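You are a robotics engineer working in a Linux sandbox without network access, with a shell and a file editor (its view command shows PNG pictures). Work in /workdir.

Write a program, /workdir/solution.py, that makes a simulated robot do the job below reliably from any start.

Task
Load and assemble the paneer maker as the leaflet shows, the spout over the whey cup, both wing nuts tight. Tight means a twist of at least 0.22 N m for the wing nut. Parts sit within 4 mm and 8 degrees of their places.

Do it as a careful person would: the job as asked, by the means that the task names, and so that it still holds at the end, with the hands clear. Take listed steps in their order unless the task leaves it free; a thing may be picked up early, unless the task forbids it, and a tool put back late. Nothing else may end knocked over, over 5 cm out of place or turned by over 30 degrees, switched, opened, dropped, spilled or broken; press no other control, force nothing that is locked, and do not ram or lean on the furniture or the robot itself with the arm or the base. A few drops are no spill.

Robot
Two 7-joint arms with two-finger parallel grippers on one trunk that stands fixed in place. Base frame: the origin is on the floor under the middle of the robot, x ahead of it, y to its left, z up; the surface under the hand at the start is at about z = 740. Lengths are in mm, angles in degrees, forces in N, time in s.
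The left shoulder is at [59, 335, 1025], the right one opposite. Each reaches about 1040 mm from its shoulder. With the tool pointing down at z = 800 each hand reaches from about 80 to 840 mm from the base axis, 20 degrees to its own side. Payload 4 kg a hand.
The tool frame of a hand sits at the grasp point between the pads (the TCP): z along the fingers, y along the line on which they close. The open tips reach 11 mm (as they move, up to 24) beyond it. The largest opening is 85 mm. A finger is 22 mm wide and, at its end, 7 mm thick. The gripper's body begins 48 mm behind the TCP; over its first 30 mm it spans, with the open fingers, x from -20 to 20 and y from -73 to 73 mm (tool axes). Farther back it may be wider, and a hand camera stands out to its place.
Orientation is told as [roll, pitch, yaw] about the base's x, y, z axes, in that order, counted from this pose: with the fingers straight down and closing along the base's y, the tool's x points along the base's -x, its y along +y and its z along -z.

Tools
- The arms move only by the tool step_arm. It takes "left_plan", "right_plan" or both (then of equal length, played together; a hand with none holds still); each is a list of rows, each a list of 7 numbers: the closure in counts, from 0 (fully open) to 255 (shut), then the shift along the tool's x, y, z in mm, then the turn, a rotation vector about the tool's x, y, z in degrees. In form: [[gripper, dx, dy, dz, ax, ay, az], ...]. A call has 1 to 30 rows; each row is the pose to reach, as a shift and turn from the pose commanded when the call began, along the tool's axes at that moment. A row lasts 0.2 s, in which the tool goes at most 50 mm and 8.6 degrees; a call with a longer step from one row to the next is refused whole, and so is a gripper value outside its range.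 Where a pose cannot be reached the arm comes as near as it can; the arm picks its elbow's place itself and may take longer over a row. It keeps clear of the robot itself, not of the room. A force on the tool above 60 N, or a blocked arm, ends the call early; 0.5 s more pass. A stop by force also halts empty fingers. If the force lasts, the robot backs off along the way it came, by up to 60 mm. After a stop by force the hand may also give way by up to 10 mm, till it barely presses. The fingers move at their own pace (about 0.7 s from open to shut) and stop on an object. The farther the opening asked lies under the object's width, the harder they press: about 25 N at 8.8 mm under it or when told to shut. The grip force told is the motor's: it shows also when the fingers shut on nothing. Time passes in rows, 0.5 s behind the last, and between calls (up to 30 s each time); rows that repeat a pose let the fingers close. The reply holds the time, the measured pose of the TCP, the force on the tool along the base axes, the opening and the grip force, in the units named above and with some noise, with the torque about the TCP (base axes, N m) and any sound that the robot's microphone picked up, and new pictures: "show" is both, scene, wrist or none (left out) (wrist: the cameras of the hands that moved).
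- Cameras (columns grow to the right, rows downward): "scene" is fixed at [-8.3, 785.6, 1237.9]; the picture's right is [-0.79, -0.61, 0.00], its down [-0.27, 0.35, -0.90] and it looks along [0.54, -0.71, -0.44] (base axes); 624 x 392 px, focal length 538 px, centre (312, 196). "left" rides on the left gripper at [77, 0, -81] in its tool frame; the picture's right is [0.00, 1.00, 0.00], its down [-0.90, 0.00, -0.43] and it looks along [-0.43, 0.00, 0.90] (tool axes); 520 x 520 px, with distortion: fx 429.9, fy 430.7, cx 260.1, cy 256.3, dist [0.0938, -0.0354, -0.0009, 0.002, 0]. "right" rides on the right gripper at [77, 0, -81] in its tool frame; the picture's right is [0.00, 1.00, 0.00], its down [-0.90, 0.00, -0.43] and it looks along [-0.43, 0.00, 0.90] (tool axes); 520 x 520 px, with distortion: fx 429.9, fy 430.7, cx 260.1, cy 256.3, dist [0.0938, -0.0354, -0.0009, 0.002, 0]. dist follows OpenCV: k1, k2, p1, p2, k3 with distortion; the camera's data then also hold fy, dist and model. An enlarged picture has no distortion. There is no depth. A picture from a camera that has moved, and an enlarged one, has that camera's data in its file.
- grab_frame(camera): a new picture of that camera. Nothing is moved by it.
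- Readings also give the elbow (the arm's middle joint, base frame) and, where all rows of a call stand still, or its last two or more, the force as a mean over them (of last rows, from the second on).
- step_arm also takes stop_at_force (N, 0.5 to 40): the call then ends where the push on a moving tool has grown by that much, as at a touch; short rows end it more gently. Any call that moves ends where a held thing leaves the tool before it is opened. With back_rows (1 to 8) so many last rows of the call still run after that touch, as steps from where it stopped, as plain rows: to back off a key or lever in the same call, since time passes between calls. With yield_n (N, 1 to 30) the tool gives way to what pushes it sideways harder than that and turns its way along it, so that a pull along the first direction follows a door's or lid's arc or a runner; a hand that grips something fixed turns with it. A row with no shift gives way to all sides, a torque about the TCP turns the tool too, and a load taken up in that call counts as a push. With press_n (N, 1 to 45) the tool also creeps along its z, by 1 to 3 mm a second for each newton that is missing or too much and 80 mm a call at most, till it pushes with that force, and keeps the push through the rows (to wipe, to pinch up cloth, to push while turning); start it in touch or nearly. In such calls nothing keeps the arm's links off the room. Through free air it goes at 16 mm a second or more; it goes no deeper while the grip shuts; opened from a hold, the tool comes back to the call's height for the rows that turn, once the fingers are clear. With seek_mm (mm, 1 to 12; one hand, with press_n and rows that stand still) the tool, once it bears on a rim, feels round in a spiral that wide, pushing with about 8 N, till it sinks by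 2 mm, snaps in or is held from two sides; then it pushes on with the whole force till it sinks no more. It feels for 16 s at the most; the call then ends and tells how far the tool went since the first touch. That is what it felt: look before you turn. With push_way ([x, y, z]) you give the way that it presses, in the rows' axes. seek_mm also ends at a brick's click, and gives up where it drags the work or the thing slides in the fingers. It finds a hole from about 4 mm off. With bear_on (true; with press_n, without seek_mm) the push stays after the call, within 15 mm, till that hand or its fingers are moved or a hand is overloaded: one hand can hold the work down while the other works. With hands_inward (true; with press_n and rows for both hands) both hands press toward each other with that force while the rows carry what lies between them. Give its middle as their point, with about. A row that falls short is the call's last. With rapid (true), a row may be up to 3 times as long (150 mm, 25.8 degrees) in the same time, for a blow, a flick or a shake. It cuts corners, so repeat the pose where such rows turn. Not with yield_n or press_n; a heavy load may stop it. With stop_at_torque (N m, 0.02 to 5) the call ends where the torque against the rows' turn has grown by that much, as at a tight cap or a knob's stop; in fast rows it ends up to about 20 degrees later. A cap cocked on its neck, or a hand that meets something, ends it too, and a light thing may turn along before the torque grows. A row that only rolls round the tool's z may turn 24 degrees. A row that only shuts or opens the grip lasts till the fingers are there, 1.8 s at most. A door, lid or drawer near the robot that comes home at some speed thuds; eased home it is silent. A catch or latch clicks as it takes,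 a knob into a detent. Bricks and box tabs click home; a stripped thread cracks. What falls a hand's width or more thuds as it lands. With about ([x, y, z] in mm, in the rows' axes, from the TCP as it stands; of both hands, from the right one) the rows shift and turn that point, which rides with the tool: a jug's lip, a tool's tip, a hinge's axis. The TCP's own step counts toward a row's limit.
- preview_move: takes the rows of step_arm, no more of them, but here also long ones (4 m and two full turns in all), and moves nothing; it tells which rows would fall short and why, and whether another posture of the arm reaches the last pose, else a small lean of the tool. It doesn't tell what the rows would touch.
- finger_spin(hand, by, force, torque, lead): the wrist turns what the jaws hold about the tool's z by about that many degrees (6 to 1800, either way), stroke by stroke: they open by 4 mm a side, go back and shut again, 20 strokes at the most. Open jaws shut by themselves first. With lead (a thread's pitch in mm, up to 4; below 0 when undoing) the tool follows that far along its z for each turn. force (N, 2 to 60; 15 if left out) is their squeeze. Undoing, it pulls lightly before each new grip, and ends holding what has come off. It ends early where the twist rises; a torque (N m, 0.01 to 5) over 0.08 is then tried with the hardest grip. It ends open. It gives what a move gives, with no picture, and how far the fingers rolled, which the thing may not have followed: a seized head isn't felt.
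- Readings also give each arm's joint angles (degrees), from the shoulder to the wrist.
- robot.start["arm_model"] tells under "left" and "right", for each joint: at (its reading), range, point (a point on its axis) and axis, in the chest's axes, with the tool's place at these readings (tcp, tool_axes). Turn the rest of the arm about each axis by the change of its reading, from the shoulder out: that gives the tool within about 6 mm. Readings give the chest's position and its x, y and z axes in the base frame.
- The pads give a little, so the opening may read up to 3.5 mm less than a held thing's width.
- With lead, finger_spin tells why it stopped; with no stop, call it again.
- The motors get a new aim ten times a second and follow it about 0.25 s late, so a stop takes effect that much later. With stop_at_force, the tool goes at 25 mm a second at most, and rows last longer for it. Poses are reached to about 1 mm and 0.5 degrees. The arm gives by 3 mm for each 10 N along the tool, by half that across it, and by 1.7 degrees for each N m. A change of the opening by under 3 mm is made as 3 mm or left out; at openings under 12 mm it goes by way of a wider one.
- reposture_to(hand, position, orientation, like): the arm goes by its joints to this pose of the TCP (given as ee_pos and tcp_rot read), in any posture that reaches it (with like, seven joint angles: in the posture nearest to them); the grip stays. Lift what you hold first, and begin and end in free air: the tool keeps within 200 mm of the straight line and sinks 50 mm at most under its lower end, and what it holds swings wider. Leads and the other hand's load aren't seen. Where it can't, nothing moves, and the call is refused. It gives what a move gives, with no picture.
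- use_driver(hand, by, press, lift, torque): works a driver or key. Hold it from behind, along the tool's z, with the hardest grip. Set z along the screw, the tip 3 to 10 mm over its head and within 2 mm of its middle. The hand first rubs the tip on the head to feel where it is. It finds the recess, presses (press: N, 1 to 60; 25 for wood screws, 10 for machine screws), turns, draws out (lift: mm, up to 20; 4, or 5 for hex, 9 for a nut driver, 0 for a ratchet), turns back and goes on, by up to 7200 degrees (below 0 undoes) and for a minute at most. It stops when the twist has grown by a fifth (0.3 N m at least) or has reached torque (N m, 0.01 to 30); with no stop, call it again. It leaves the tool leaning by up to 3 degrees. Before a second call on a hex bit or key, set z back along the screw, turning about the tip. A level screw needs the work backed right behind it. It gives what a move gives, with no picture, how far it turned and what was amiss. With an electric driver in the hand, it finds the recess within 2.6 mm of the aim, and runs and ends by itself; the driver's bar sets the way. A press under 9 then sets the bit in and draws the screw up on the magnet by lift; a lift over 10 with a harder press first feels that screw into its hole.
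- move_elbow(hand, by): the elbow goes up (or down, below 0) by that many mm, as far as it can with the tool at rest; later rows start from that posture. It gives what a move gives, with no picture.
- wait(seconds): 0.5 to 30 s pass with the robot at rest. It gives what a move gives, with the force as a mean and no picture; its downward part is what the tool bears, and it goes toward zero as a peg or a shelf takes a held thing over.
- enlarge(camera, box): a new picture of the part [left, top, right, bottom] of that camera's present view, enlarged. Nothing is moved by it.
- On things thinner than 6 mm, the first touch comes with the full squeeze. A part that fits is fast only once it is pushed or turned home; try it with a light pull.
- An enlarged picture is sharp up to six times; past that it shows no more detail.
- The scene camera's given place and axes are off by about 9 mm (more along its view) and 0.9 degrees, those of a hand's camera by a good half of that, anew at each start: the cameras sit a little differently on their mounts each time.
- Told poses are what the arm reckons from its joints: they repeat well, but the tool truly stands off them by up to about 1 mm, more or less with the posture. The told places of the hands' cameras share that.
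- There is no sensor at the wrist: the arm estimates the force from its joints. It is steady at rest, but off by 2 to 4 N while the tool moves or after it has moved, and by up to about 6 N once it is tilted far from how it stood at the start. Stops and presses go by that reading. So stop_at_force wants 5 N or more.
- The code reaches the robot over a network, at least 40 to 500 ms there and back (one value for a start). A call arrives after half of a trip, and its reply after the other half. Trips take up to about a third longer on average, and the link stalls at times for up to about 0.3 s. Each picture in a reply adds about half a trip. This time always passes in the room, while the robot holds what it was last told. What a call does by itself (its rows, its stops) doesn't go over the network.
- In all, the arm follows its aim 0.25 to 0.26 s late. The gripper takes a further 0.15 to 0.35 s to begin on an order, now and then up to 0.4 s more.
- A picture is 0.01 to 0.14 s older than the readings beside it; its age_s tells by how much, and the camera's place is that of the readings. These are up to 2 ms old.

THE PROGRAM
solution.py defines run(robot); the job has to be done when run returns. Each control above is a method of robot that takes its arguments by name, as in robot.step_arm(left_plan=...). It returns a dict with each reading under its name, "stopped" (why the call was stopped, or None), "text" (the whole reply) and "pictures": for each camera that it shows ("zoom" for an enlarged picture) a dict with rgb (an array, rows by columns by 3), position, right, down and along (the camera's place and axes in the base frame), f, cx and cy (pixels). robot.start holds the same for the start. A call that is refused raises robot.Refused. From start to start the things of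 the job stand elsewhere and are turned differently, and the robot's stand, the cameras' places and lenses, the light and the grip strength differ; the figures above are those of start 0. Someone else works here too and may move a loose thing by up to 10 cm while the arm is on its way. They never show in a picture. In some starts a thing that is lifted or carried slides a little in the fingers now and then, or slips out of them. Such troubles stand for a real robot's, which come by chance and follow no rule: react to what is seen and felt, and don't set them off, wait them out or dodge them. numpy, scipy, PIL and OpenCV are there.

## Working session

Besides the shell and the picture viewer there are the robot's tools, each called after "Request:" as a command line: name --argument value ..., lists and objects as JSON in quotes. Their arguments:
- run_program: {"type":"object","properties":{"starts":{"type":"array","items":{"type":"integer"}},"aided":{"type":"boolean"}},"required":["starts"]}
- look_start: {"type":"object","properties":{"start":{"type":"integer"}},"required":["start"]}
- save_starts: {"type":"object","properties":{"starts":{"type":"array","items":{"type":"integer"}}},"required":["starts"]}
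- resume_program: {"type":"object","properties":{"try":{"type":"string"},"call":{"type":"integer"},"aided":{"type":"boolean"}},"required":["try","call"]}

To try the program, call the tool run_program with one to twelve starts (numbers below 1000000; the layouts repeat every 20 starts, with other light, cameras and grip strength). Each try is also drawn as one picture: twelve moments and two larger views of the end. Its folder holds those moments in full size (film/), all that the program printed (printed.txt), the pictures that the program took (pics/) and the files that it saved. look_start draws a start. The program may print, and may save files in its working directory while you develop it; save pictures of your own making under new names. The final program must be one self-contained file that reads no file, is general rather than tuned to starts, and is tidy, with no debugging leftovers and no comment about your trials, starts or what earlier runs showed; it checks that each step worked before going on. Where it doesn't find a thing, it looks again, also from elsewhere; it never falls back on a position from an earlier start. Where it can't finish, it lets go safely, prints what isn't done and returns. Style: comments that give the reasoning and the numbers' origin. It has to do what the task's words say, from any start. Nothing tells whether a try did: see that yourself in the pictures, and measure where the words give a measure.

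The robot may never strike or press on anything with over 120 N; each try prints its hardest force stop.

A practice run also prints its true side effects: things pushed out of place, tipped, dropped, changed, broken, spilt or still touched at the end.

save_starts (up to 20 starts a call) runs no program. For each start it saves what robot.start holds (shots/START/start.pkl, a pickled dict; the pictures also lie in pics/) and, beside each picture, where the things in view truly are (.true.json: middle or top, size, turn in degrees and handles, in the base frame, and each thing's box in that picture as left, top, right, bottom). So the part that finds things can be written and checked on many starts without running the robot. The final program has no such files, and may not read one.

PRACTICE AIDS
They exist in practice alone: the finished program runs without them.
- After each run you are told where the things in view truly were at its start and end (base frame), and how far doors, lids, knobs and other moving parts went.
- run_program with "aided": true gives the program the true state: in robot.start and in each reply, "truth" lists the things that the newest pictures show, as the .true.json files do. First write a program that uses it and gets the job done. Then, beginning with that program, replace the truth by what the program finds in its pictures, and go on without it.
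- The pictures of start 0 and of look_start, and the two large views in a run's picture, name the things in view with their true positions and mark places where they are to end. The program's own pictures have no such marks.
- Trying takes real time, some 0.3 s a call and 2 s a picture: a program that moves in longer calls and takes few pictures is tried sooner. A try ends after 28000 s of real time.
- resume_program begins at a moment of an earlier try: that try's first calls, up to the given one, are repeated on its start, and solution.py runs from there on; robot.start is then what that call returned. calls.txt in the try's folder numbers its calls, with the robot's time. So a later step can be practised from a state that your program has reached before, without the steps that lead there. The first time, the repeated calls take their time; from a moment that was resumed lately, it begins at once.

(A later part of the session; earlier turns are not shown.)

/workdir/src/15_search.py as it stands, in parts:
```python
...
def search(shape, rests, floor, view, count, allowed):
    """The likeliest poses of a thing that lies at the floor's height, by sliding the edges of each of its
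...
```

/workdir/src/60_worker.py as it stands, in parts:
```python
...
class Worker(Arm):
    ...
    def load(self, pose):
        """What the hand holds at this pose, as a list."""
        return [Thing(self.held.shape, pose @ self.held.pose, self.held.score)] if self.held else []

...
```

```bash
cd /workdir; cat src/20_arm.py; cat dev/lib.py | head -70; cat tmp/row.py tmp/show.sh tmp/why.sh; ls runs/028_start32 | tail -30 | tr '\n' ' '
```

```text
# ---------------------------------------------------------------- the arms

UPPER_ARM, FOREARM, WRIST_TO_TCP = 420.8, 314.3, 309.5    # from the told arm model
SHOULDER = np.array([60.0, 330.0, 1025.0])                # the left one
FOREARM_SHAPE = Shape(Tube(46, -FOREARM, 0))
# Joint ranges to plan in: inside the told ones, off the stretched elbow and wrist, and off the trunk.
JOINT_LOW = np.array([-150, -60, -90, 16, -125, 14, -160])
JOINT_HIGH = np.array([62, 110, 90, 140, 125, 110, 160])
FULL_OPENING = 85.2


def between(start, end, step, step_angle=7.5, extra_roll=0.0):
    """Poses on the straight way; the tool's z swings the short way while it rolls evenly."""
    lean = swing(start[:3, 2], end[:3, 2])
    rest = inverse(turn(lean) @ start) @ end
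    roll = heading(rest[:2, 0]) + extra_roll
    way = end[:3, 3] - start[:3, 3]
    count = int(np.ceil(max(length(way) / step, np.hypot(length(lean), roll) / step_angle, 1)))
    poses = []
    for part in np.arange(1, count + 1) / count:
        pose = turn(lean * part) @ start @ turn(roll * part * EZ)
        pose[:3, 3] = start[:3, 3] + way * part
        poses.append(pose)
    return poses


class Arm:
    """One arm with its gripper and camera."""

    def __init__(self, robot, side):
        self.robot, self.side = robot, side
        self.sign = 1 if side == "left" else -1
        self.shoulder = SHOULDER * [1, self.sign, 1]
        self.camera_offset, self.camera_error = np.zeros(3), np.zeros(6)
        self.closure = 0.0
        self.read(robot.start)
        self.aim = self.pose

    def read(self, reply):
        self.stopped = reply.get("stopped")
        pose = shift(reply[self.side + "_ee_pos"])
        pose[:3, :3] = Rotation.from_euler("xyz", reply[self.side + "_tcp_rot"], degrees=True).as_matrix()
        self.pose = pose @ FINGERS_DOWN
        self.opening = reply[self.side + "_gripper_width"]
        self.squeeze = reply[self.side + "_gripper_force"]
        self.force = np.array(reply[self.side + "_wrist_force"], float)
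        self.torque = np.array(reply[self.side + "_ft_torque"], float)
        self.joints = np.array(reply[self.side + "_joint angles"], float)
        return reply

    def trim_aim(self):
        """Rows count from the commanded pose, which is not told. The tool comes to rest some 0.3 mm off it,
        anew each time, so the aim is reckoned along and only drawn gently toward the readings."""
        rest = inverse(self.aim) @ self.pose
        self.aim = self.aim @ shift(0.2 * rest[:3, 3]) @ turn(0.4 * turn_vector(rest))

    def posture(self, poses):
        """Joint angles for these tool poses with the elbow straight up (third joint at zero).
        The right arm is the left one's mirror image."""
        mirror = np.diag([1.0, self.sign, 1.0, 1.0])
        poses = mirror @ np.asarray(poses).reshape(-1, 4, 4) @ mirror
        wrist = poses[:, :3, 3] - WRIST_TO_TCP * poses[:, :3, 2] - SHOULDER
        around = np.arctan2(wrist[:, 1], wrist[:, 0])
        bend = ((wrist ** 2).sum(1) - UPPER_ARM ** 2 - FOREARM ** 2) / (2 * UPPER_ARM * FOREARM)
        elbow = np.arccos(np.clip(bend, -1, 1))
        lift = (np.arctan2(np.hypot(wrist[:, 0], wrist[:, 1]), wrist[:, 2])
                - np.arctan2(FOREARM * np.sin(elbow), UPPER_ARM + FOREARM * np.cos(elbow)))
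        forearm = Rotation.from_euler("ZY", np.column_stack([around, lift + elbow])).as_matrix()
        hand = forearm.transpose(0, 2, 1) @ poses[:, :3, :3] * [-1, -1, 1]
        return np.degrees(np.column_stack([
            -around, lift, np.zeros(len(poses)), elbow, np.arctan2(hand[:, 1, 2], hand[:, 0, 2]),
            np.arccos(np.clip(hand[:, 2, 2], -1, 1)), np.arctan2(hand[:, 2, 1], -hand[:, 2, 0])]))

    def leeway(self, poses):
        """How far the joints stay inside their ranges at these poses."""
        joints = self.posture(poses)
        return np.minimum(joints - JOINT_LOW, JOINT_HIGH - joints).min(1)

    def reaches(self, poses):
        return self.leeway(poses) > 0

    def strain(self, poses):
        """A cost for each pose: an upright hand and joints far from their ends are best."""
        leeway = self.leeway(poses)
        tilt = np.degrees(np.arccos(np.clip(-poses[..., 2, 2], -1, 1)))
        return np.where(leeway > 0, ramp(leeway, 20, 0) + (tilt / 40) ** 2 + (self.posture(poses)[:, 6] / 300) ** 2, np.inf)

    def forearm(self, pose):
        around, lift, _, elbow = self.posture(pose)[0, :4]
        return Thing(FOREARM_SHAPE, shift(carry(pose, -WRIST_TO_TCP * EZ))
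                     @ turn(-self.sign * around * EZ) @ turn((lift + elbow) * EY))

    def way(self, start, end, step):
        """The straight way, rolling round the side that the last joint allows; None if there is none."""
        for extra_roll in (0, -360, 360):
            poses = between(start, end, step, extra_roll=extra_roll)
            if self.leeway(poses).min() > -4 and np.abs(np.diff(self.posture([start] + poses), axis=0)).max() < 60:
                return poses
        return None

    def send(self, rows, **options):
        """One call of step_arm, with rows of shift and turn."""
        plan = np.column_stack([np.full(len(rows), self.closure), rows]).round(3).tolist()
        try:
            reply = self.read(self.robot.step_arm(**{self.side + "_plan": plan}, **options))
        except self.robot.Refused as why:
            raise Setback(f"the robot refused a move: {why}") from None
        self.aim = self.aim @ shift(rows[-1][:3]) @ turn(rows[-1][3:])
        if not self.stopped and ("out of reach" in reply["text"] or length((self.aim - self.pose)[:3, 3]) > 5):
            self.stopped = "it fell short"
        if self.stopped:
            self.aim = self.pose
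        self.trim_aim()

    def play(self, poses, **options):
        """Go through the poses. Returns False if the robot stopped on the way."""
        for first in range(0, len(poses), 23):     # 23 rows stay under a half turn
            steps = inverse(self.aim) @ np.array(poses[first:first + 23])
            self.send(np.hstack([steps[:, :3, 3], turn_vector(steps)]), **options)
            if self.stopped:
                return False
        return True

    def move(self, pose, step, **options):
        return self.play(between(self.aim, pose, step), **options)

    def roll(self, angle, step, **options):
        """Turn about the tool's z alone. Returns the torque that is then felt against a clockwise turn."""
        self.send(np.outer(spaced(0, angle or 1e-3, step)[1:], [0, 0, 0, 0, 0, 1]), **options)
        return -self.torque @ self.pose[:3, 2]

    def set_opening(self, width):
        closure = float(np.clip(round(255 * (1 - width / FULL_OPENING)), 0, 255))
        if closure != self.closure:
            self.closure = closure
            self.send(np.zeros((1, 6)))

    def reposture(self, pose):
        """Go by the joints to the elbow-up posture at this pose. Returns False if the robot finds no way."""
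        angles = Rotation.from_matrix((pose @ FINGERS_DOWN)[:3, :3]).as_euler("xyz", degrees=True)
        try:
            self.read(self.robot.reposture_to(hand=self.side, position=pose[:3, 3].tolist(),
                                              orientation=angles.tolist(), like=self.posture(pose)[0].tolist()))
        except self.robot.Refused:
            return False
        self.aim = self.pose if self.stopped else pose
        return not self.stopped

    def picture(self, middle, half):
        """A square cut of the camera's view. Always an enlarged picture, as these have no distortion."""
        middle = np.clip(middle, half, FRAME - half)
        box = [int(round(v)) for v in (*(middle - half), *(middle + half))]
        picture = self.robot.enlarge(camera=self.side, box=box)["pictures"]["zoom"]
        view = View(picture, self.side, self.opening, self.camera_offset, self.camera_error)
        self.pose = view.tool      # newer than the last move's reading
        self.trim_aim()
        return view

    def look(self, things=(), margin=0.0):
        """A picture of the whole view, or of some things with a margin (mm) round them."""
        if not things:
            return self.picture(np.zeros(2), FRAME // 2)
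        camera = self.pose @ MOUNT @ shift(self.camera_error[:3]) @ turn(self.camera_error[3:])
        local = carry(inverse(camera), np.vstack([thing.skin for thing in things]))
        scale = FOCAL / np.maximum(local[:, 2:], 1.0)
        low, high = (FRAME / 2 + end(scale * (local[:, :2] + out), 0) for end, out in ((np.min, -margin), (np.max, margin)))
        return self.picture(np.round((low + high) / 2),
                            int(np.clip(max(high - low) / 2, FRAME / 12, FRAME / 2)))      # sharp up to six times

    def look_in_quarters(self):
        """The whole view as four overlapping pictures, for things of a fingernail's size."""
        return [self.picture(np.array(corner), int(0.29 * FRAME)) for corner in itertools.product((0, FRAME), repeat=2)]
import glob,pickle,os,re,sys,json,time
exec(''.join(open(f).read() for f in sorted(glob.glob('/workdir/src/*.py'))))
np.set_printoptions(suppress=True,precision=2,linewidth=170)
def records(run):
    out=[]
    with open(run+'/views.pkl','rb') as f:
        while True:
            try: out.append(pickle.load(f))
            except EOFError: break
    files=[f for f in sorted(glob.glob(run+'/pics/*.png'),key=lambda f:int(os.path.basename(f).split('_')[0])) if not os.path.basename(f).startswith('000')]
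    if len(files)!=len(out): print('count',len(files),len(out))
    for r,f in zip(out,files): r['file']=f
    return out
def states(run): return {i:(n,s) for i,n,s in map(eval,open(run+'/states.txt'))}
def run_of(i): return glob.glob(f'/workdir/runs/00[678]_start{i}')[0]
@functools.cache
def _recs(run): return {r['n']:r for r in records(run)},states(run)[min(states(run))][1]['cal']
def view(run,n):
    R,cal=_recs(run);r=R[n];o,e,_=cal[r['cam']=='right']
    return View(dict(r['pic'],rgb=cv2.imread(r['file'])[:,:,::-1]),r['cam'],r['w'],np.array(o),np.array(e))
exec(open('/workdir/dev/tr.py').read())
class Fake:
    start=pickle.load(open('/workdir/shots/0/start.pkl','rb'))
def job_at(run,i):
    j=Job(Fake);_restore(j,states(run)[i][1]);return j
def truth_of(i): return json.load(open(f'/workdir/shots/{i%20}/pics/000_scene.true.json'))['things']
def plane_pic(v,T,xr,yr,k,step=10):
    xs=np.arange(xr[0],xr[1],1/k);ys=np.arange(yr[1],yr[0],-1/k)
    P=np.dstack([*np.meshgrid(xs,ys),np.zeros((len(ys),len(xs)))]);uv=v.project(carry(T,P)).astype('f4')
    im=cv2.remap(v.rgb[:,:,::-1],uv[...,0],uv[...,1],cv2.INTER_CUBIC)
    for x in range(int(np.ceil(xr[0]/step))*step,xr[1],step):
        for y in range(int(np.ceil(yr[0]/step))*step,yr[1],step):
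            cv2.circle(im,(int((x-xr[0])*k),int((yr[1]-y)*k)),1,(255,255,0),-1)
        if x%(2*step)==0:cv2.putText(im,str(x),(int((x-xr[0])*k)-8,10),0,.35,(0,255,255))
    for y in range(int(np.ceil(yr[0]/step))*step,yr[1],step): cv2.putText(im,str(y),(0,int((yr[1]-y)*k)+3),0,.35,(0,255,255))
    return im
def hcat(ims):
    H=max(i.shape[0] for i in ims);return np.hstack([cv2.copyMakeBorder(i,0,H-i.shape[0],0,4,0) for i in ims])
def vcat(ims):
    W=max(i.shape[1] for i in ims);return np.vstack([cv2.copyMakeBorder(i,0,4,0,W-i.shape[1],0) for i in ims])
def grid(ims,c): return vcat([hcat(ims[i:i+c]) for i in range(0,len(ims),c)])
def events(run,what):
    return [(int(m.group(1)),m.group(2)) for m in re.finditer(r'^\[(\d+) t\d+ c\d+\] ('+what+r'.*)$',open(run+'/out.txt').read(),re.M)]
def views_before(run,n,k):
    R,_=_recs(run);return [view(run,m) for m in sorted(m for m in R if m<=n)[-k:]]
def pose_at(run,n):
    L=[l for l in open(run+'/calls_full.txt') if 'ee_pos' in l and int(l.split()[1])<=n][-1]
    g=lambda k:eval(re.search(k+r': (\[[^\]]*\]|[-\d.]+)',L).group(1))
    P=shift(g('ee_pos'));P[:3,:3]=Rotation.from_euler('xyz',g('tcp_rot'),degrees=True).as_matrix()
    return P@FINGERS_DOWN,g('gripper_width'),np.array(g('joint angles'))
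def vec(l,key): return np.array(re.search(re.escape(key)+r' \[([^\]]*)\]',l).group(1).split(),float)
def examined(run,n):
    l=[l for m,l in events(run,'examine') if m==n][0];K=[k for k in PARTS if k.name in l][0]
    m=np.array(re.search(r'\[([^\]]*)\]',l).group(1).split(),float);V=views_before(run,n,2)
    c=best_of(checked(Thing(K,shift(m)@r@shift(-K.middle)),V,[],3) for r in K.rests+K.spills[::3])
    return right_way_up(checked(checked(c,V,[],2.5),V,[],1.2))
import sys,cv2,numpy as np,glob
H,W=int(sys.argv[1]),int(sys.argv[2]);rows=[[]]
for a in sys.argv[3:]:
    r,n,*w=a.split(':');f=sorted(glob.glob('/workdir/runs/%s/d%04d_%s*.jpg'%(r.replace('_','_start'),int(n),w[0] if w else '')))[-1];i=cv2.imread(f);i=cv2.resize(i,(round(i.shape[1]*H/i.shape[0]),H),interpolation=cv2.INTER_AREA)[:,:W]
    if sum(x.shape[1] for x in rows[-1])+i.shape[1]>W: rows.append([])
    rows[-1].append(i)
cv2.imwrite('/workdir/tmp/m.png',np.vstack([cv2.copyMakeBorder(np.hstack(r),0,0,0,W-sum(x.shape[1] for x in r),0) for r in rows]))
#!/bin/bash
# show.sh run fromstep tostep [pattern to drop]
sed -n "/===== $2 /,/===== $3 /p" runs/$1/out.txt | grep -Ev "\] (mark|base|pregrasp${4:+|$4})" | sed -E 's/ t[0-9]+ c[0-9]+//; s/ +/ /g; s/ q \[.*//' | cut -c1-130
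#!/bin/bash
for d in runs/$1_start*; do echo "${d#runs/}: $(grep -E '^(Trying|FAILED|Stopped|The hand|[A-Za-z]*Error)' $d/out.txt | sed -E 's/Trying again: (the )?//; s/\.$//' | cut -c1-70 | uniq -c | sed -E 's/^ +1 //; s/^ +//' | tr '\n' ';')"; done
d0652_goal.jpg d0652_hold.jpg d0669_base.jpg d0673_hold.jpg d0682_examine.jpg d0685_pregrasp.jpg d0692_goal.jpg d0692_hold.jpg d0709_base.jpg d0713_goal.jpg d0713_hold.jpg d0730_base.jpg d0734_goal.jpg d0734_hold.jpg d0751_base.jpg d0755_hold.jpg d0764_examine.jpg d0767_pregrasp.jpg d0774_goal.jpg d0774_hold.jpg d0785_base.jpg d0785_inspect.jpg film film.png out.txt pics printed.txt solution.py states.txt views.pkl 
```

```bash
cd /workdir; tmp/show.sh 028_start32 15 17 | head -60; python3 tmp/row.py 330 1400 028_32:344:goal 028_32:361:goal 028_32:382:goal 028_32:361:hold
```

```text
[299] step ===== 15 wing nut
[303] examine wing nut s=0.55 [ 599.5 -331.8 757. ] tilt 90 moved [-0.41 2.7 0.15] gap -0.8
[303] plan right cost 11.1 direct H [-6.72 0. 20.66] lean 75 tilts 15 75 sweep 3.0
[308] grip left 0.0 w 26.0 g 4.0 miss [1.71 4.84 4.22] F [1.2 5.2 6.7]
Trying again: the jaws closed to 26 mm, which is not the wing nut.
[315] examine wing nut s=0.51 [ 610.1 -328. 756. ] tilt 123 moved [10.58 3.8 -0.97] gap -1.3
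[315] plan right cost 6.4 ASIDE H [ 7. -8.5 26.93] lean 90 tilts 27 0 sweep 4.0
[320] grip left 0.0 w 11.2 g 21.1 miss [ 0.79 -0.27 1.16] F [-0.8 -0.9 4.8]
[324] hold wing nut s=0.65 d [-0.52 2.03 -0.23] r [ 1.53 0.17 -1.52]
[326] lower (0, 0) left 0.0 of 2 miss [-0.1 0.07 0.44] F [ 0.5 -0.5 -0.9] 
[333] examine wing nut s=0.52 [ 555.2 -266.9 756.2] tilt 89 moved [ 0.63 0.83 -1.98] gap -1.5
[333] plan right cost 13.3 direct H [ 6.72 -0. 20.66] lean 75 tilts 14 75 sweep 6.0
[338] grip left 0.0 w 38.8 g 35.1 miss [0.28 0.18 0.88] F [-2.6 0. 3.4]
[344] hold wing nut s=0.42 d [ 0.42 -0.11 0.01] r [ 0.06 -0.06 0.04]
[344] goal s= 0.25 d(tool) [ 0.14 -0.1 -0.79]
Trying again: the wing nut is not in the fingers.
[351] examine wing nut s=0.62 [ 588.2 -403.3 759.5] tilt 0 moved [0.22 0.03 1.48] gap -0.3
[351] plan right cost 0.7 direct H [-2.25 -0. 28.49] lean 10 tilts 10 10 sweep 6.0
[356] grip left 0.0 w 39.7 g 39.0 miss [0.06 0.17 0.1 ] F [ 0.9 0.8 -0.7]
[361] hold wing nut s=0.57 d [-0.04 -0.13 0. ] r [ 0.03 -0.33 0.02]
[361] goal s= 0.68 d(tool) [-0.29 -0.07 0.46]
[363] lower (0, 0) left 10.4 of 9.0 miss [ 0.14 -0.14 10.7 ] F [-0.3 -1.5 0. ] stopped in row 8 (
[364] lower (-1, 0) left 10.4 of 9.0 miss [ 0.04 -0.04 10.7 ] F [0.2 0.1 0.4] stopped in row 8 (
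[365] lower (1, 0) left 10.3 of 9.0 miss [-0.46 0.66 10.5 ] F [ 0. -0.3 0. ] stopped in row 8 (
[366] lower (0, 1) left 10.0 of 9.0 miss [ 0.94 -1.24 10.3 ] F [0.3 0. 0.6] stopped in row 8 (
[367] lower (0, -1) left 10.2 of 9.0 miss [-0.56 1.06 10.5 ] F [-0.1 -0.3 0.9] stopped in row 8 (
[368] lower (-1, -1) left 10.1 of 9.0 miss [-0.96 0.76 10.4 ] F [ 0.2 -0.1 -0.3] stopped in row 9 (
[369] lower (-1, 1) left 10.4 of 9.0 miss [ 0.64 -0.94 10.6 ] F [ 1.8 2.6 -0.8] stopped in row 8 (
[370] lower (1, 1) left 10.3 of 9.0 miss [ 0.64 -0.74 10.6 ] F [-0.1 0.1 -0.4] stopped in row 9 (
[371] lower (1, -1) left 10.5 of 9.0 miss [-0.46 0.66 10.7 ] F [ 0.6 0.7 -0.1] stopped in row 8 (
[372] lower (2, 0) left 11.3 of 9.0 miss [ 1.74 -0.74 11.5 ] F [-1.8 -3.8 1.1] stopped in row 6 (
[373] lower (-2, 0) left 10.3 of 9.0 miss [-1.16 0.76 10.5 ] F [ 1. -0.6 -0.5] stopped in row 9 (
[382] hold wing nut s=0.57 d [ 0. -0.02 0.01] r [ 0.03 -0.06 -0. ]
[382] goal s= 0.59 d(tool) [-0.35 0.02 -0.62]
[384] lower (0, 0) left 11.4 of 9.0 miss [ 0.15 0.15 11.68] F [-1. 0.9 -1.2] stopped in row 8 (
[385] lower (-1, 0) left 11.4 of 9.0 miss [-0.65 0.85 11.68] F [-0.3 0.7 -0.8] stopped in row 8 (
[386] lower (1, 0) left 11.1 of 9.0 miss [ 0.75 -0.55 11.38] F [0.5 0.6 0. ] stopped in row 8 (
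[387] lower (0, 1) left 11.2 of 9.0 miss [ 0.35 -0.45 11.48] F [-0.2 0.9 0.2] stopped in row 8 (
[388] lower (0, -1) left 11.4 of 9.0 miss [-0.65 0.95 11.68] F [0.3 0. 0.1] stopped in row 8 (
[389] lower (-1, -1) left 11.3 of 9.0 miss [-0.85 0.75 11.58] F [-0.4 0.7 0.3] stopped in row 8 (
[390] lower (-1, 1) left 12.8 of 9.0 miss [ 0.05 -0.95 13.08] F [1.1 1.5 0.2] stopped in row 6 (
[391] lower (1, 1) left 11.2 of 9.0 miss [ 1.05 -0.85 11.48] F [-0.1 0.3 0.6] stopped in row 10 
[392] lower (1, -1) left 10.9 of 9.0 miss [-0.65 0.95 11.18] F [-0.3 -1.3 0. ] stopped in row 9 (
[393] lower (2, 0) left 11.4 of 9.0 miss [ 0.65 -0.35 11.68] F [-0.9 -0.8 -1.3] stopped in row 8 (
[394] lower (-2, 0) left 11.2 of 9.0 miss [-0.15 -0.05 11.38] F [-0.2 0.4 -0.6] stopped in row 9 (
[405] hold wing nut s=0.51 d [1.29 0.01 0.02] r [ 0.04 0.68 -0.02]
[405] goal s= 0.64 d(tool) [-0.04 -0.01 -0.22]
[407] lower (0, 0) left 12.8 of 9.0 miss [ 0.58 0.73 13.04] F [0.5 1.4 1.9] stopped in row 7 (
[408] lower (-1, 0) left 13.1 of 9.0 miss [ 0.08 1.33 13.24] F [ 1.9 1.6 -0.3] stopped in row 10 
[409] lower (1, 0) left 13.0 of 9.0 miss [ 1.38 -0.37 13.24] F [ 0. 2.4 -0.2] stopped in row 7 (
[410] lower (0, 1) left 13.3 of 9.0 miss [ 0.78 -0.77 13.54] F [ 2.7 2.5 -1.4] stopped in row 8 (
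[411] lower (0, -1) left 13.2 of 9.0 miss [-1.52 0.73 13.44] F [ 4. 1.1 -0.7] stopped in row 8 (
[412] lower (-1, -1) left 13.2 of 9.0 miss [-1.12 0.03 13.54] F [1.4 2.1 1. ] stopped in row 8 (
[413] lower (-1, 1) left 13.2 of 9.0 miss [-0.12 -1.17 13.54] F [ 3.6 3.1 -0.8] stopped in row 8 (
[414] lower (1, 1) left 13.1 of 9.0 miss [ 0.38 -1.27 13.34] F [ 0.5 -0.1 -0.7] stopped in row 8 (
[415] lower (1, -1) left 13.2 of 9.0 miss [-0.52 0.43 13.44] F [-3.5 -2.3 0.2] stopped in row 7 (
[416] lower (2, 0) left 14.5 of 9.0 miss [ 0.88 0.23 14.74] F [-4.2 -1.8 -0.4] stopped in row 7 (
[417] lower (-2, 0) left 13.1 of 9.0 miss [-0.52 0.43 13.34] F [-0.7 -0.1 0.7] stopped in row 8 (
Trying again: the wing nut does not go into its place.
[424] hold wing nut s=0.48 d [0.08 0.03 0.01] r [0.01 0.67 0.03]
```

View /workdir/tmp/m.png

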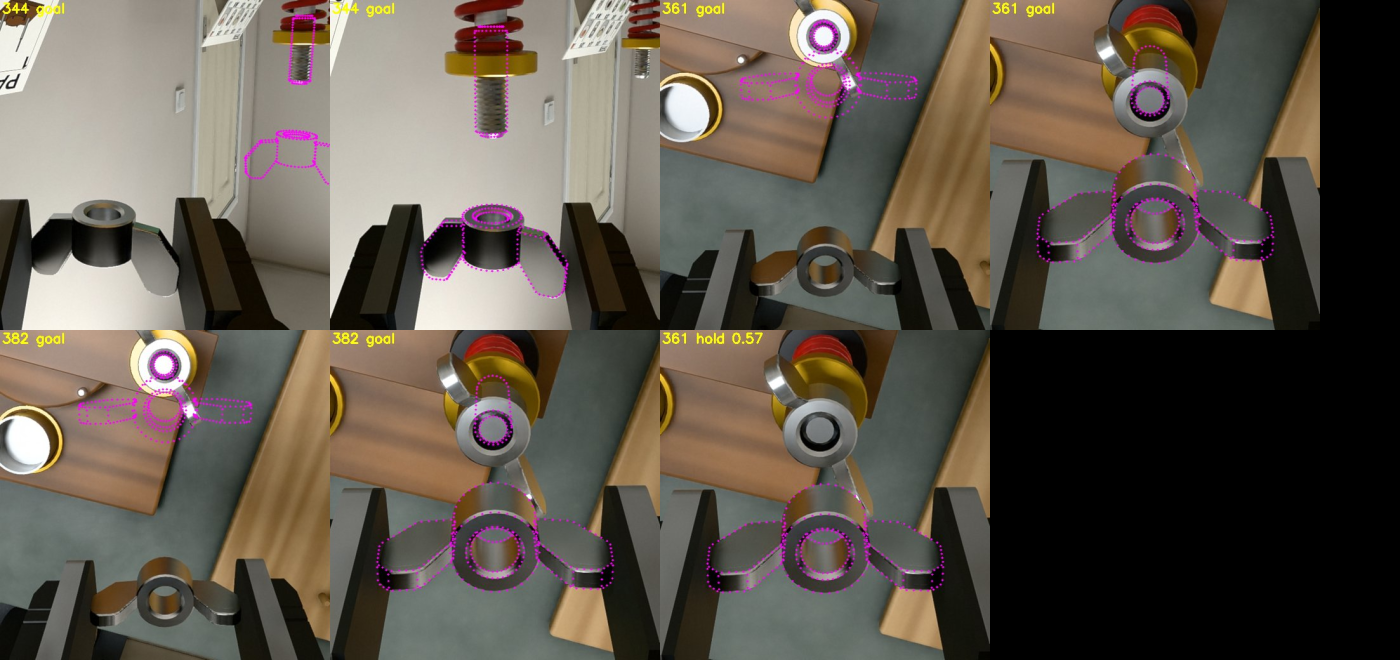

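```bash
cd /workdir; for s in 21 28 37 27 24; do echo "== $s"; grep -n -B1 -m1 "no way to take" runs/028_start$s/out.txt | cut -c1-150; done; for s in 21 24 36 37 20 26 33 27 28 32; do echo "== $s"; grep -E "left the|leaves|slip" runs/028_start$s/calls_full.txt | cut -c1-330 | head -3; done
```

```text
== 21
174-[409 t924 c76] examine wing nut s=0.56 [ 453.1 -131.5  756.5] tilt 127 moved [-2.77 -3.92 -1.06] gap -0.9
175:Trying again: there is no way to take the wing nut.
== 28
142-[370 t734 c101] examine wing nut s=0.64 [ 462.1 -126.7  756.7] tilt 24 moved [-0.09 -0.14  0.43] gap -0.6
143:Trying again: there is no way to take the wing nut.
== 37
221-[700 t1439 c308] examine wing nut s=0.34 [397.7 124.4 751.7] tilt 89 moved [ 7.66 24.15 -7.96] gap 1.8
222:Trying again: there is no way to take the wing nut.
== 27
118-[298 t656 c55] examine thick washer s=0.71 [ 759.8 -297.8  749.5] tilt 64 moved [ 0.18  0.67 -3.53] gap -1.9
119:Trying again: there is no way to take the thick washer.
== 24
45-[119 t288 c44] examine press bar s=0.77 [ 831.8 -222.8  746. ] tilt 0 moved [ 0.35 -0.16 -0.43] gap -1.0
46:Trying again: there is no way to take the press bar.
== 21
## 171 step_arm {'right_plan': (17, [210.0, -101.625, -318.587, -183.8, -0.04, 0.169, -54.339])} => t: 423.9 | ee_pos: [353.3, -107.6, 957.0] | tcp_rot: [0.0, -0.2, -140.4] | wrist_force: [0.0, 0.3, 1.2] | ft_torque: [-0.22, 0.12, 0.26] | gripper_width: 14.8 | gripper_force: 0.2 | joint angles: [20.6, 15.4, -20.5, 107.3, 6.3, 58
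## 378 step_arm {'right_plan': (9, [169.0, -12.161, 0.139, 3.258, 0.012, 0.017, -0.042]), 'stop_at_force': 7.0} => t: 850.6 | ee_pos: [505.2, 70.1, 955.3] | tcp_rot: [-1.7, 74.5, -66.9] | wrist_force: [-2.4, -2.5, 1.2] | ft_torque: [-0.21, -0.28, -0.13] | gripper_width: 28.4 | gripper_force: 0.1 | joint angles: [-0.1, 60.6, -25.
## 397 step_arm {'left_plan': (1, [169.0, 0.0, 0.0, 0.0, 0.0, 0.0, 0.0])} => t: 899.2 | ee_pos: [452.9, -127.2, 782.2] | tcp_rot: [-0.4, -15.5, 27.1] | wrist_force: [-0.8, 0.9, 2.1] | mean force: [-2.48, 2.17, 5.95] | ft_torque: [0.05, -0.15, 0.03] | gripper_width: 24.8 | gripper_force: 2.0 | joint angles: [38.4, 60.6, -39.3, 73
== 24
## 109 step_arm {'right_plan': (23, [192.0, -179.453, 57.756, -75.385, -7.596, 12.877, -138.219])} => t: 263.8 | ee_pos: [783.9, -208.6, 902.1] | tcp_rot: [-15.6, -12.0, 115.8] | wrist_force: [1.3, 0.2, 0.3] | ft_torque: [-0.09, 0.26, 0.13] | gripper_width: 20.9 | gripper_force: 0.0 | joint angles: [2.9, 60.1, 1.9, 37.4, -19.4, 
== 36
## 213 step_arm {'right_plan': (15, [234.0, -126.761, -209.035, -181.822, -0.101, -0.112, -20.027])} => t: 469.8 | ee_pos: [489.2, -50.1, 966.8] | tcp_rot: [0.3, 0.3, -151.3] | wrist_force: [-1.0, -0.8, 0.4] | ft_torque: [0.16, -0.44, -0.06] | gripper_width: 6.8 | gripper_force: 0.0 | joint angles: [35.3, 30.9, 3.5, 79.5, -1.5, 
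## 368 step_arm {'right_plan': (9, [169.0, -12.039, 0.246, 3.343, -0.011, -0.016, 0.055]), 'stop_at_force': 7.0} => t: 759.4 | ee_pos: [496.5, 41.4, 954.4] | tcp_rot: [-1.3, 74.5, -68.8] | wrist_force: [-1.0, -0.1, 4.4] | ft_torque: [-0.57, -0.14, -0.14] | gripper_width: 29.2 | gripper_force: 0.1 | joint angles: [-10.2, 62.1, -3
## 426 step_arm {'right_plan': (10, [169.0, -13.38, -0.018, -0.027, -0.01, -0.315, -0.0]), 'stop_at_force': 7.0} => t: 873.5 | ee_pos: [494.2, 43.3, 962.3] | tcp_rot: [3.0, 89.0, -64.7] | wrist_force: [-0.1, 0.1, 6.1] | ft_torque: [-0.81, -0.15, -0.17] | gripper_width: 28.4 | gripper_force: 1.2 | joint angles: [-17.0, 76.2, -53.
== 37
## 115 step_arm {'right_plan': (18, [192.0, 110.159, -354.387, -164.734, -6.776, 2.68, -48.475])} => t: 288.6 | ee_pos: [660.2, -350.0, 890.5] | tcp_rot: [-4.7, -4.9, -130.8] | wrist_force: [0.3, -0.4, -0.2] | ft_torque: [0.17, 0.07, -0.09] | gripper_width: 20.8 | gripper_force: 0.2 | joint angles: [-1.6, 52.5, 0.1, 52.7, 0.7, 8
## 452 step_arm {'right_plan': (10, [169.0, 12.638, -0.13, -0.168, 0.052, 0.11, -0.06]), 'stop_at_force': 7.0} => t: 954.2 | ee_pos: [463.4, -129.1, 958.0] | tcp_rot: [-160.7, -89.5, -118.0] | wrist_force: [3.8, 0.6, -2.2] | ft_torque: [0.31, 0.15, 0.52] | gripper_width: 28.8 | gripper_force: 0.1 | joint angles: [-18.0, 54.7, -2
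== 20
## 309 step_arm {'right_plan': (1, [169.0, 0.0, 0.0, 0.0, 0.0, 0.0, 0.0])} => t: 573.0 | ee_pos: [363.6, -261.3, 777.2] | tcp_rot: [-0.7, -14.6, 91.0] | wrist_force: [-1.3, 0.3, -0.2] | mean force: [-2.59, -1.29, 3.78] | ft_torque: [0.01, 0.04, -0.02] | gripper_width: 29.2 | gripper_force: 0.4 | joint angles: [45.6, 55.4, 74.1, 
== 26
## 256 step_arm {'right_plan': (1, [219.0, 0.0, 0.0, 0.0, 0.0, 0.0, 0.0])} => t: 609.9 | ee_pos: [654.7, -360.1, 780.5] | tcp_rot: [-0.1, 19.9, 129.7] | wrist_force: [0.6, 1.9, 1.2] | mean force: [0.41, 1.72, 3.39] | ft_torque: [-0.26, 0.16, -0.12] | gripper_width: 11.8 | gripper_force: 0.2 | joint angles: [23.9, 51.8, 32.0, 89.
== 33
## 327 step_arm {'right_plan': (1, [169.0, 0.0, 0.0, 0.0, 0.0, 0.0, 0.0])} => t: 653.6 | ee_pos: [603.1, -249.0, 780.1] | tcp_rot: [-0.7, -16.6, -59.4] | wrist_force: [0.9, 0.8, 0.9] | mean force: [-0.16, 0.75, 4.69] | ft_torque: [0.18, 0.07, -0.2] | gripper_width: 29.7 | gripper_force: 1.0 | joint angles: [10.0, 48.9, -12.6, 88
== 27
== 28
## 302 step_arm {'right_plan': (10, [169.0, -12.24, -0.003, 3.309, -0.047, 0.054, -0.145]), 'stop_at_force': 7.0} => t: 605.2 | ee_pos: [516.4, -11.3, 955.5] | tcp_rot: [1.3, 74.9, -71.3] | wrist_force: [2.5, 0.6, 0.8] | ft_torque: [-0.15, -0.13, 0.48] | gripper_width: 28.5 | gripper_force: 0.1 | joint angles: [-1.5, 54.4, -8.7,
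## 353 step_arm {'right_plan': (14, [169.0, -52.926, 79.98, -68.519, -1.692, 95.189, -1.945])} => t: 708.8 | ee_pos: [428.2, -87.1, 1023.2] | tcp_rot: [-0.2, -10.4, 90.2] | wrist_force: [-0.7, -1.6, -0.2] | ft_torque: [0.45, -0.18, -0.07] | gripper_width: 28.5 | gripper_force: 0.1 | joint angles: [34.7, 15.7, 10.3, 93.4, -13.1, 
== 32
## 346 step_arm {'right_plan': (10, [169.0, 12.264, 0.082, 3.286, 0.004, 0.02, -0.003]), 'stop_at_force': 7.0} => t: 782.7 | ee_pos: [707.5, -107.6, 953.9] | tcp_rot: [-0.6, -74.8, 62.1] | wrist_force: [-0.2, -1.2, 1.0] | ft_torque: [0.14, 0.3, 0.07] | gripper_width: 28.5 | gripper_force: 0.0 | joint angles: [-22.9, 55.6, -30.7,
```

```bash
cd /workdir; for s in 26 33 36 37; do echo "== $s"; grep -B3 "cannot get there" runs/028_start$s/out.txt | sed -E 's/ t[0-9]+ c[0-9]+//; s/ +/ /g' | cut -c1-170 | head -12; done; grep -c stuck runs/028_start*/out.txt | tr '\n' ' '
```

```text
== 26
[98] step ===== 8 press bar
[101] stuck (False, 'stopped in row 10 (right hand): the arm was blocked; the commanded pose is now the measured one', array([-47. , 69.2, -46.4, 46.6, -2.6, 65.7, 93.1])
[104] stuck (False, 'stopped in row 14 (right hand): the arm was blocked (forearm on something outside); the commanded pose is now the measured one', array([-42.1, 64.8, 
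Trying again: the arm cannot get there.
[105] stuck (False, 'stopped in row 3 (right hand): the arm was blocked; the commanded pose is now the measured one', array([-42.1, 65.6, -27.9, 46.5, -20.9, 68. , 100.3]
[108] stuck (False, 'stopped in row 14 (right hand): the arm was blocked; the commanded pose is now the measured one', array([-41.9, 65.4, -27.8, 45.6, -21.3, 69.2, 100.3
Trying again: the arm cannot get there.
== 33
[97] step ===== 8 press bar
[100] stuck (False, 'stopped in row 8 (right hand): the arm was blocked (upper arm on something outside); the commanded pose is now the measured one', array([-41.9, 56.6,
[103] stuck (False, 'stopped in row 15 (right hand): the arm was blocked; the commanded pose is now the measured one', array([-39.5, 49.2, -25.1, 71.4, -19.5, 66.5, 112. 
Trying again: the arm cannot get there.
--
[181] step ===== 10 spring seat
[184] stuck (False, 'stopped in row 9 (right hand): the arm was blocked (forearm on something outside); the commanded pose is now the measured one', array([-58.3, 33.3, -
[187] stuck (False, 'stopped in row 10 (right hand): the arm was blocked; the commanded pose is now the measured one', array([-46. , 26.3, -9.9, 103.7, -27. , 63.4, 87.3]
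Trying again: the arm cannot get there.
== 36
[75] mark s=0.53 moved [ 0.39 0.35 -0.21] at [-0.27 24.56 49.79]
[78] stuck (False, 'stopped in row 7 (right hand): the arm was blocked (upper arm on something outside); the commanded pose is now the measured one', array([-29.5, 43.6, 
[81] stuck (False, 'stopped in row 10 (right hand): the arm was blocked; the commanded pose is now the measured one', array([-26.3, 41.7, -15.5, 81.4, -23.2, 68. , 77. ])
Trying again: the arm cannot get there.
--
[132] step ===== 9 spring seat
[135] stuck (False, 'stopped in row 11 (right hand): the arm was blocked; the commanded pose is now the measured one', array([-12. , 34.3, 13.3, 101.2, -33.7, 70. , 67.3]
[138] stuck (False, 'stopped in row 8 (right hand): the arm was blocked; the commanded pose is now the measured one', array([-26.5, 37.3, -8.6, 102.1, -23.2, 60.9, 57.1])
Trying again: the arm cannot get there.
== 37
[75] mark s=0.52 moved [ 0.05 0.27 -0.49] at [ 0.26 24.92 49.51]
[78] stuck (False, 'stopped in row 11 (right hand): the arm was blocked (forearm on something outside); the commanded pose is now the measured one', array([-44.2, 48.4, -
[81] stuck (False, 'stopped in row 11 (right hand): the arm was blocked; the commanded pose is now the measured one', array([-39.2, 45.3, -19.1, 80. , -19. , 72.3, 86.1])
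Trying again: the arm cannot get there.
runs/028_start20/out.txt:0 runs/028_start21/out.txt:1 runs/028_start24/out.txt:0 runs/028_start25/out.txt:0 runs/028_start26/out.txt:4 runs/028_start27/out.txt:0 runs/028_start28/out.txt:0 runs/028_start32/out.txt:0 runs/028_start33/out.txt:4 runs/028_start36/out.txt:5 runs/028_start37/out.txt:2 runs/028_start38/out.txt:0 
```

```bash
cd /workdir; grep -E "^## (76|77|78|79|80|81) " runs/028_start36/calls_full.txt | sed -E 's/\| (ft_torque|gripper_width|gripper_force)[^|]*//g' | cut -c1-420; ls runs/028_start36/film; cat runs/028_start36/printed.txt | tail -5; grep -h "blocked" runs/028_start*/calls_full.txt | sed -E 's/.*(ee_pos[^|]*)\|.*(wrist_force[^|]*)\|.*(joint angles[^|]*)\|.*(stopped in row [0-9]+).*blocked([^;]*);.*/\1 \2 \3 \5/' | cut -c1-200
```

```text
## 76 step_arm {'right_plan': (13, [0.0, -365.313, -0.711, 82.541, 13.533, -5.751, 3.743])} => t: 203.5 | ee_pos: [569.0, -269.0, 889.5] | tcp_rot: [0.2, 5.6, -89.9] | wrist_force: [-0.9, 0.3, 1.4] | joint angles: [-15.4, 39.7, -31.7, 86.3, 16.6, 58.3, 71.5]
## 77 enlarge {'camera': 'right', 'box': [189, 183, 339, 333]} => 3.48 times; it has an f, cx and cy of its own
## 78 step_arm {'right_plan': (12, [0.0, -70.34, 12.175, 8.116, 9.109, 29.38, 33.725])} => t: 205.9 | ee_pos: [575.6, -302.3, 890.6] | tcp_rot: [-6.5, 20.1, -108.9] | wrist_force: [0.1, 2.1, 1.6] | joint angles: [-29.5, 43.6, -35.3, 84.8, 2.9, 58.0, 72.9] | the right upper arm leant on something, up to 30 N | stops so far: 1 | stopped in row 7 (right hand): the arm was blocked (upper arm on something outside); the co
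## 79 step_arm {'right_plan': (8, [0.0, 75.399, -23.324, -204.713, -0.0, -0.0, 0.0])} => t: 208.2 | ee_pos: [575.7, -303.7, 1109.1] | tcp_rot: [-6.4, 19.9, -109.0] | wrist_force: [-0.5, 0.3, -1.1] | joint angles: [-27.3, 33.7, -37.3, 58.4, -1.2, 91.6, 67.4] | the right upper arm leant on something, up to 18 N | stops so far: 1
## 80 reposture_to {'hand': 'right', 'position': [479.45488217648125, -308.60837036796306, 1110.0], 'orientation': [0.0, 0.0, -177.080522316242], 'like': [2.9194776837580143, 14.584182402900389, 0.0, 77.7391457186749, 0.0, 87.67667187842471, -2.02431597822376e-14]} => t: 212.4 | ee_pos: [479.3, -308.6, 1110.2] | tcp_rot: [-0.2, 0.1, -176.8] | wrist_force: [-0.1, 0.8, 1.2] | joint angles: [1.4, 14.6, -1.6, 77.7, 0.2, 
## 81 step_arm {'right_plan': (12, [0.0, 100.357, 34.485, 235.275, 32.373, 18.24, -50.839])} => t: 215.1 | ee_pos: [574.4, -322.9, 916.4] | tcp_rot: [-21.4, 25.4, -132.4] | wrist_force: [0.7, -0.4, 1.7] | joint angles: [-26.3, 41.7, -15.5, 81.4, -23.2, 68.0, 77.0] | the right forearm leant on something, up to 32 N | stops so far: 2 | stopped in row 10 (right hand): the arm was blocked; the commanded pose is now the m
00_0s.png
01_50s.png
02_96s.png
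03_153s.png
04_247s.png
05_352s.png
06_542s.png
07_746s.png
08_979s.png
09_1144s.png
10_1336s.png
11_1495s.png
10 retries; undone 1
ee_pos: [516.4, -233.2, 874.4]  wrist_force: [0.2, -0.6, -0.7]  joint angles: [-29.2, 40.6, -29.4, 100.9, -22.0, 47.5, 77.7]   (upper arm on something outside)
ee_pos: [749.4, -515.0, 894.8]  wrist_force: [0.5, 1.3, 0.3]  joint angles: [-47.0, 69.2, -46.4, 46.6, -2.6, 65.7, 93.1]  
ee_pos: [747.0, -513.0, 902.7]  wrist_force: [1.1, 1.0, 1.3]  joint angles: [-47.0, 68.7, -46.4, 46.2, -2.9, 66.9, 92.6]  
ee_pos: [745.8, -516.2, 899.8]  wrist_force: [0.6, 0.6, 0.5]  joint angles: [-42.1, 64.8, -27.8, 46.3, -21.0, 68.9, 99.5]   (forearm on something outside)
ee_pos: [746.8, -516.5, 890.9]  wrist_force: [1.7, 1.4, 0.8]  joint angles: [-42.1, 65.6, -27.9, 46.5, -20.9, 68.0, 100.3]  
ee_pos: [742.4, -520.0, 935.7]  wrist_force: [-0.1, 2.1, 0.2]  joint angles: [-42.2, 61.8, -27.5, 45.5, -20.9, 71.2, 96.4]  
ee_pos: [748.1, -514.5, 898.9]  wrist_force: [0.5, 0.4, 0.6]  joint angles: [-41.9, 65.4, -27.8, 45.6, -21.3, 69.2, 100.3]  
ee_pos: [661.1, -402.9, 892.9]  wrist_force: [-1.3, -0.6, -1.7]  joint angles: [-41.9, 56.6, -37.8, 67.3, -7.3, 63.7, 117.3]   (upper arm on something outside)
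ee_pos: [634.5, -416.8, 917.4]  wrist_force: [-1.2, -0.8, -1.9]  joint angles: [-39.5, 49.2, -25.1, 71.4, -19.5, 66.5, 112.0]  
ee_pos: [431.7, -430.1, 893.0]  wrist_force: [-0.6, -0.8, -1.4]  joint angles: [-58.3, 33.3, -26.4, 108.6, -22.8, 53.9, 116.9]   (forearm on something outside)
ee_pos: [429.2, -428.3, 896.8]  wrist_force: [-0.4, -0.7, -1.3]  joint angles: [-58.6, 32.9, -26.5, 108.8, -23.1, 54.6, 116.5]  
ee_pos: [438.6, -448.6, 935.3]  wrist_force: [0.3, -1.8, -2.4]  joint angles: [-46.0, 26.3, -9.9, 103.7, -27.0, 63.4, 87.3]  
ee_pos: [575.6, -302.3, 890.6]  wrist_force: [0.1, 2.1, 1.6]  joint angles: [-29.5, 43.6, -35.3, 84.8, 2.9, 58.0, 72.9]   (upper arm on something outside)
ee_pos: [574.4, -322.9, 916.4]  wrist_force: [0.7, -0.4, 1.7]  joint angles: [-26.3, 41.7, -15.5, 81.4, -23.2, 68.0, 77.0]  
ee_pos: [451.2, -337.6, 886.3]  wrist_force: [-1.1, -0.3, 2.0]  joint angles: [-12.0, 34.3, 13.3, 101.2, -33.7, 70.0, 67.3]  
ee_pos: [450.7, -336.9, 952.9]  wrist_force: [-0.9, -0.3, 0.4]  joint angles: [-11.5, 28.1, 13.8, 96.9, -31.0, 78.4, 61.4]  
ee_pos: [448.8, -337.3, 858.7]  wrist_force: [-0.7, 0.4, 3.1]  joint angles: [-26.5, 37.3, -8.6, 102.1, -23.2, 60.9, 57.1]  
ee_pos: [538.1, -279.9, 901.0]  wrist_force: [-0.9, 0.1, 1.3]  joint angles: [-28.1, 42.0, -32.8, 86.3, -3.6, 63.2, 34.3]   (upper arm on something outside)
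ee_pos: [545.6, -416.2, 891.4]  wrist_force: [1.9, -0.2, -0.5]  joint angles: [-44.2, 48.4, -29.7, 79.5, -10.7, 70.0, 83.0]   (forearm on something outside)
ee_pos: [543.1, -416.1, 900.0]  wrist_force: [0.5, -0.3, -1.4]  joint angles: [-39.2, 45.3, -19.1, 80.0, -19.0, 72.3, 86.1]  
```

```bash
cd /workdir; python3 - <<'E'
import re,glob,pickle,numpy as np
from scipy.spatial.transform import Rotation as R
np.set_printoptions(suppress=True,precision=0)
S=pickle.load(open('shots/0/start.pkl','rb'))
M=S['arm_model']['right'];print(type(M),M.keys() if isinstance(M,dict) else M[0])
J=M['joints'] if 'joints' in M else None
def fk(q):
    T=np.eye(4);P=[]
    for j,a in zip(J,q):
        p=np.array(j['point'],float);P.append((T@np.r_[p,1])[:3]+[0,0,1025])
        A=np.eye(4);A[:3,:3]=R.from_rotvec(np.array(j['axis'])*(a-j['at']),degrees=True).as_matrix();A[:3,3]=p-A[:3,:3]@p;T=T@A
    return P
for f in sorted(glob.glob('runs/*/calls_full.txt')):
    for l in open(f):
        if 'leant' in l and 'blocked' in l:
            q=eval(re.search(r'joint angles: (\[[^\]]*\])',l).group(1));P=fk(q)
            print(f.split('/')[1],l.split()[1],re.search(r'the (\w+ [\w ]+) leant',l).group(1),'elbow',P[3],'wrist',P[5])
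E
grep -l leant runs/*/calls_full.txt | tr '\n' ' '; python3 -c "
import cv2,numpy as np
a=cv2.imread('runs/028_start36/film/04_247s.png');b=cv2.imread('runs/028_start33/film/00_0s.png');print(a.shape);cv2.imwrite('tmp/m.png',np.hstack([a,b]))"
```

```text
<class 'dict'> dict_keys(['at', 'range', 'point', 'axis', 'slides', 'tcp', 'tool_axes'])
runs/007_start7/calls_full.txt runs/022_start0/calls_full.txt runs/022_start4/calls_full.txt runs/028_start21/calls_full.txt runs/028_start26/calls_full.txt runs/028_start33/calls_full.txt runs/028_start36/calls_full.txt runs/028_start37/calls_full.txt (400, 640, 3)Traceback (most recent call last):
  File "<stdin>", line 16, in <module>
  File "<stdin>", line 9, in fk
TypeError: 'NoneType' object is not iterable
```

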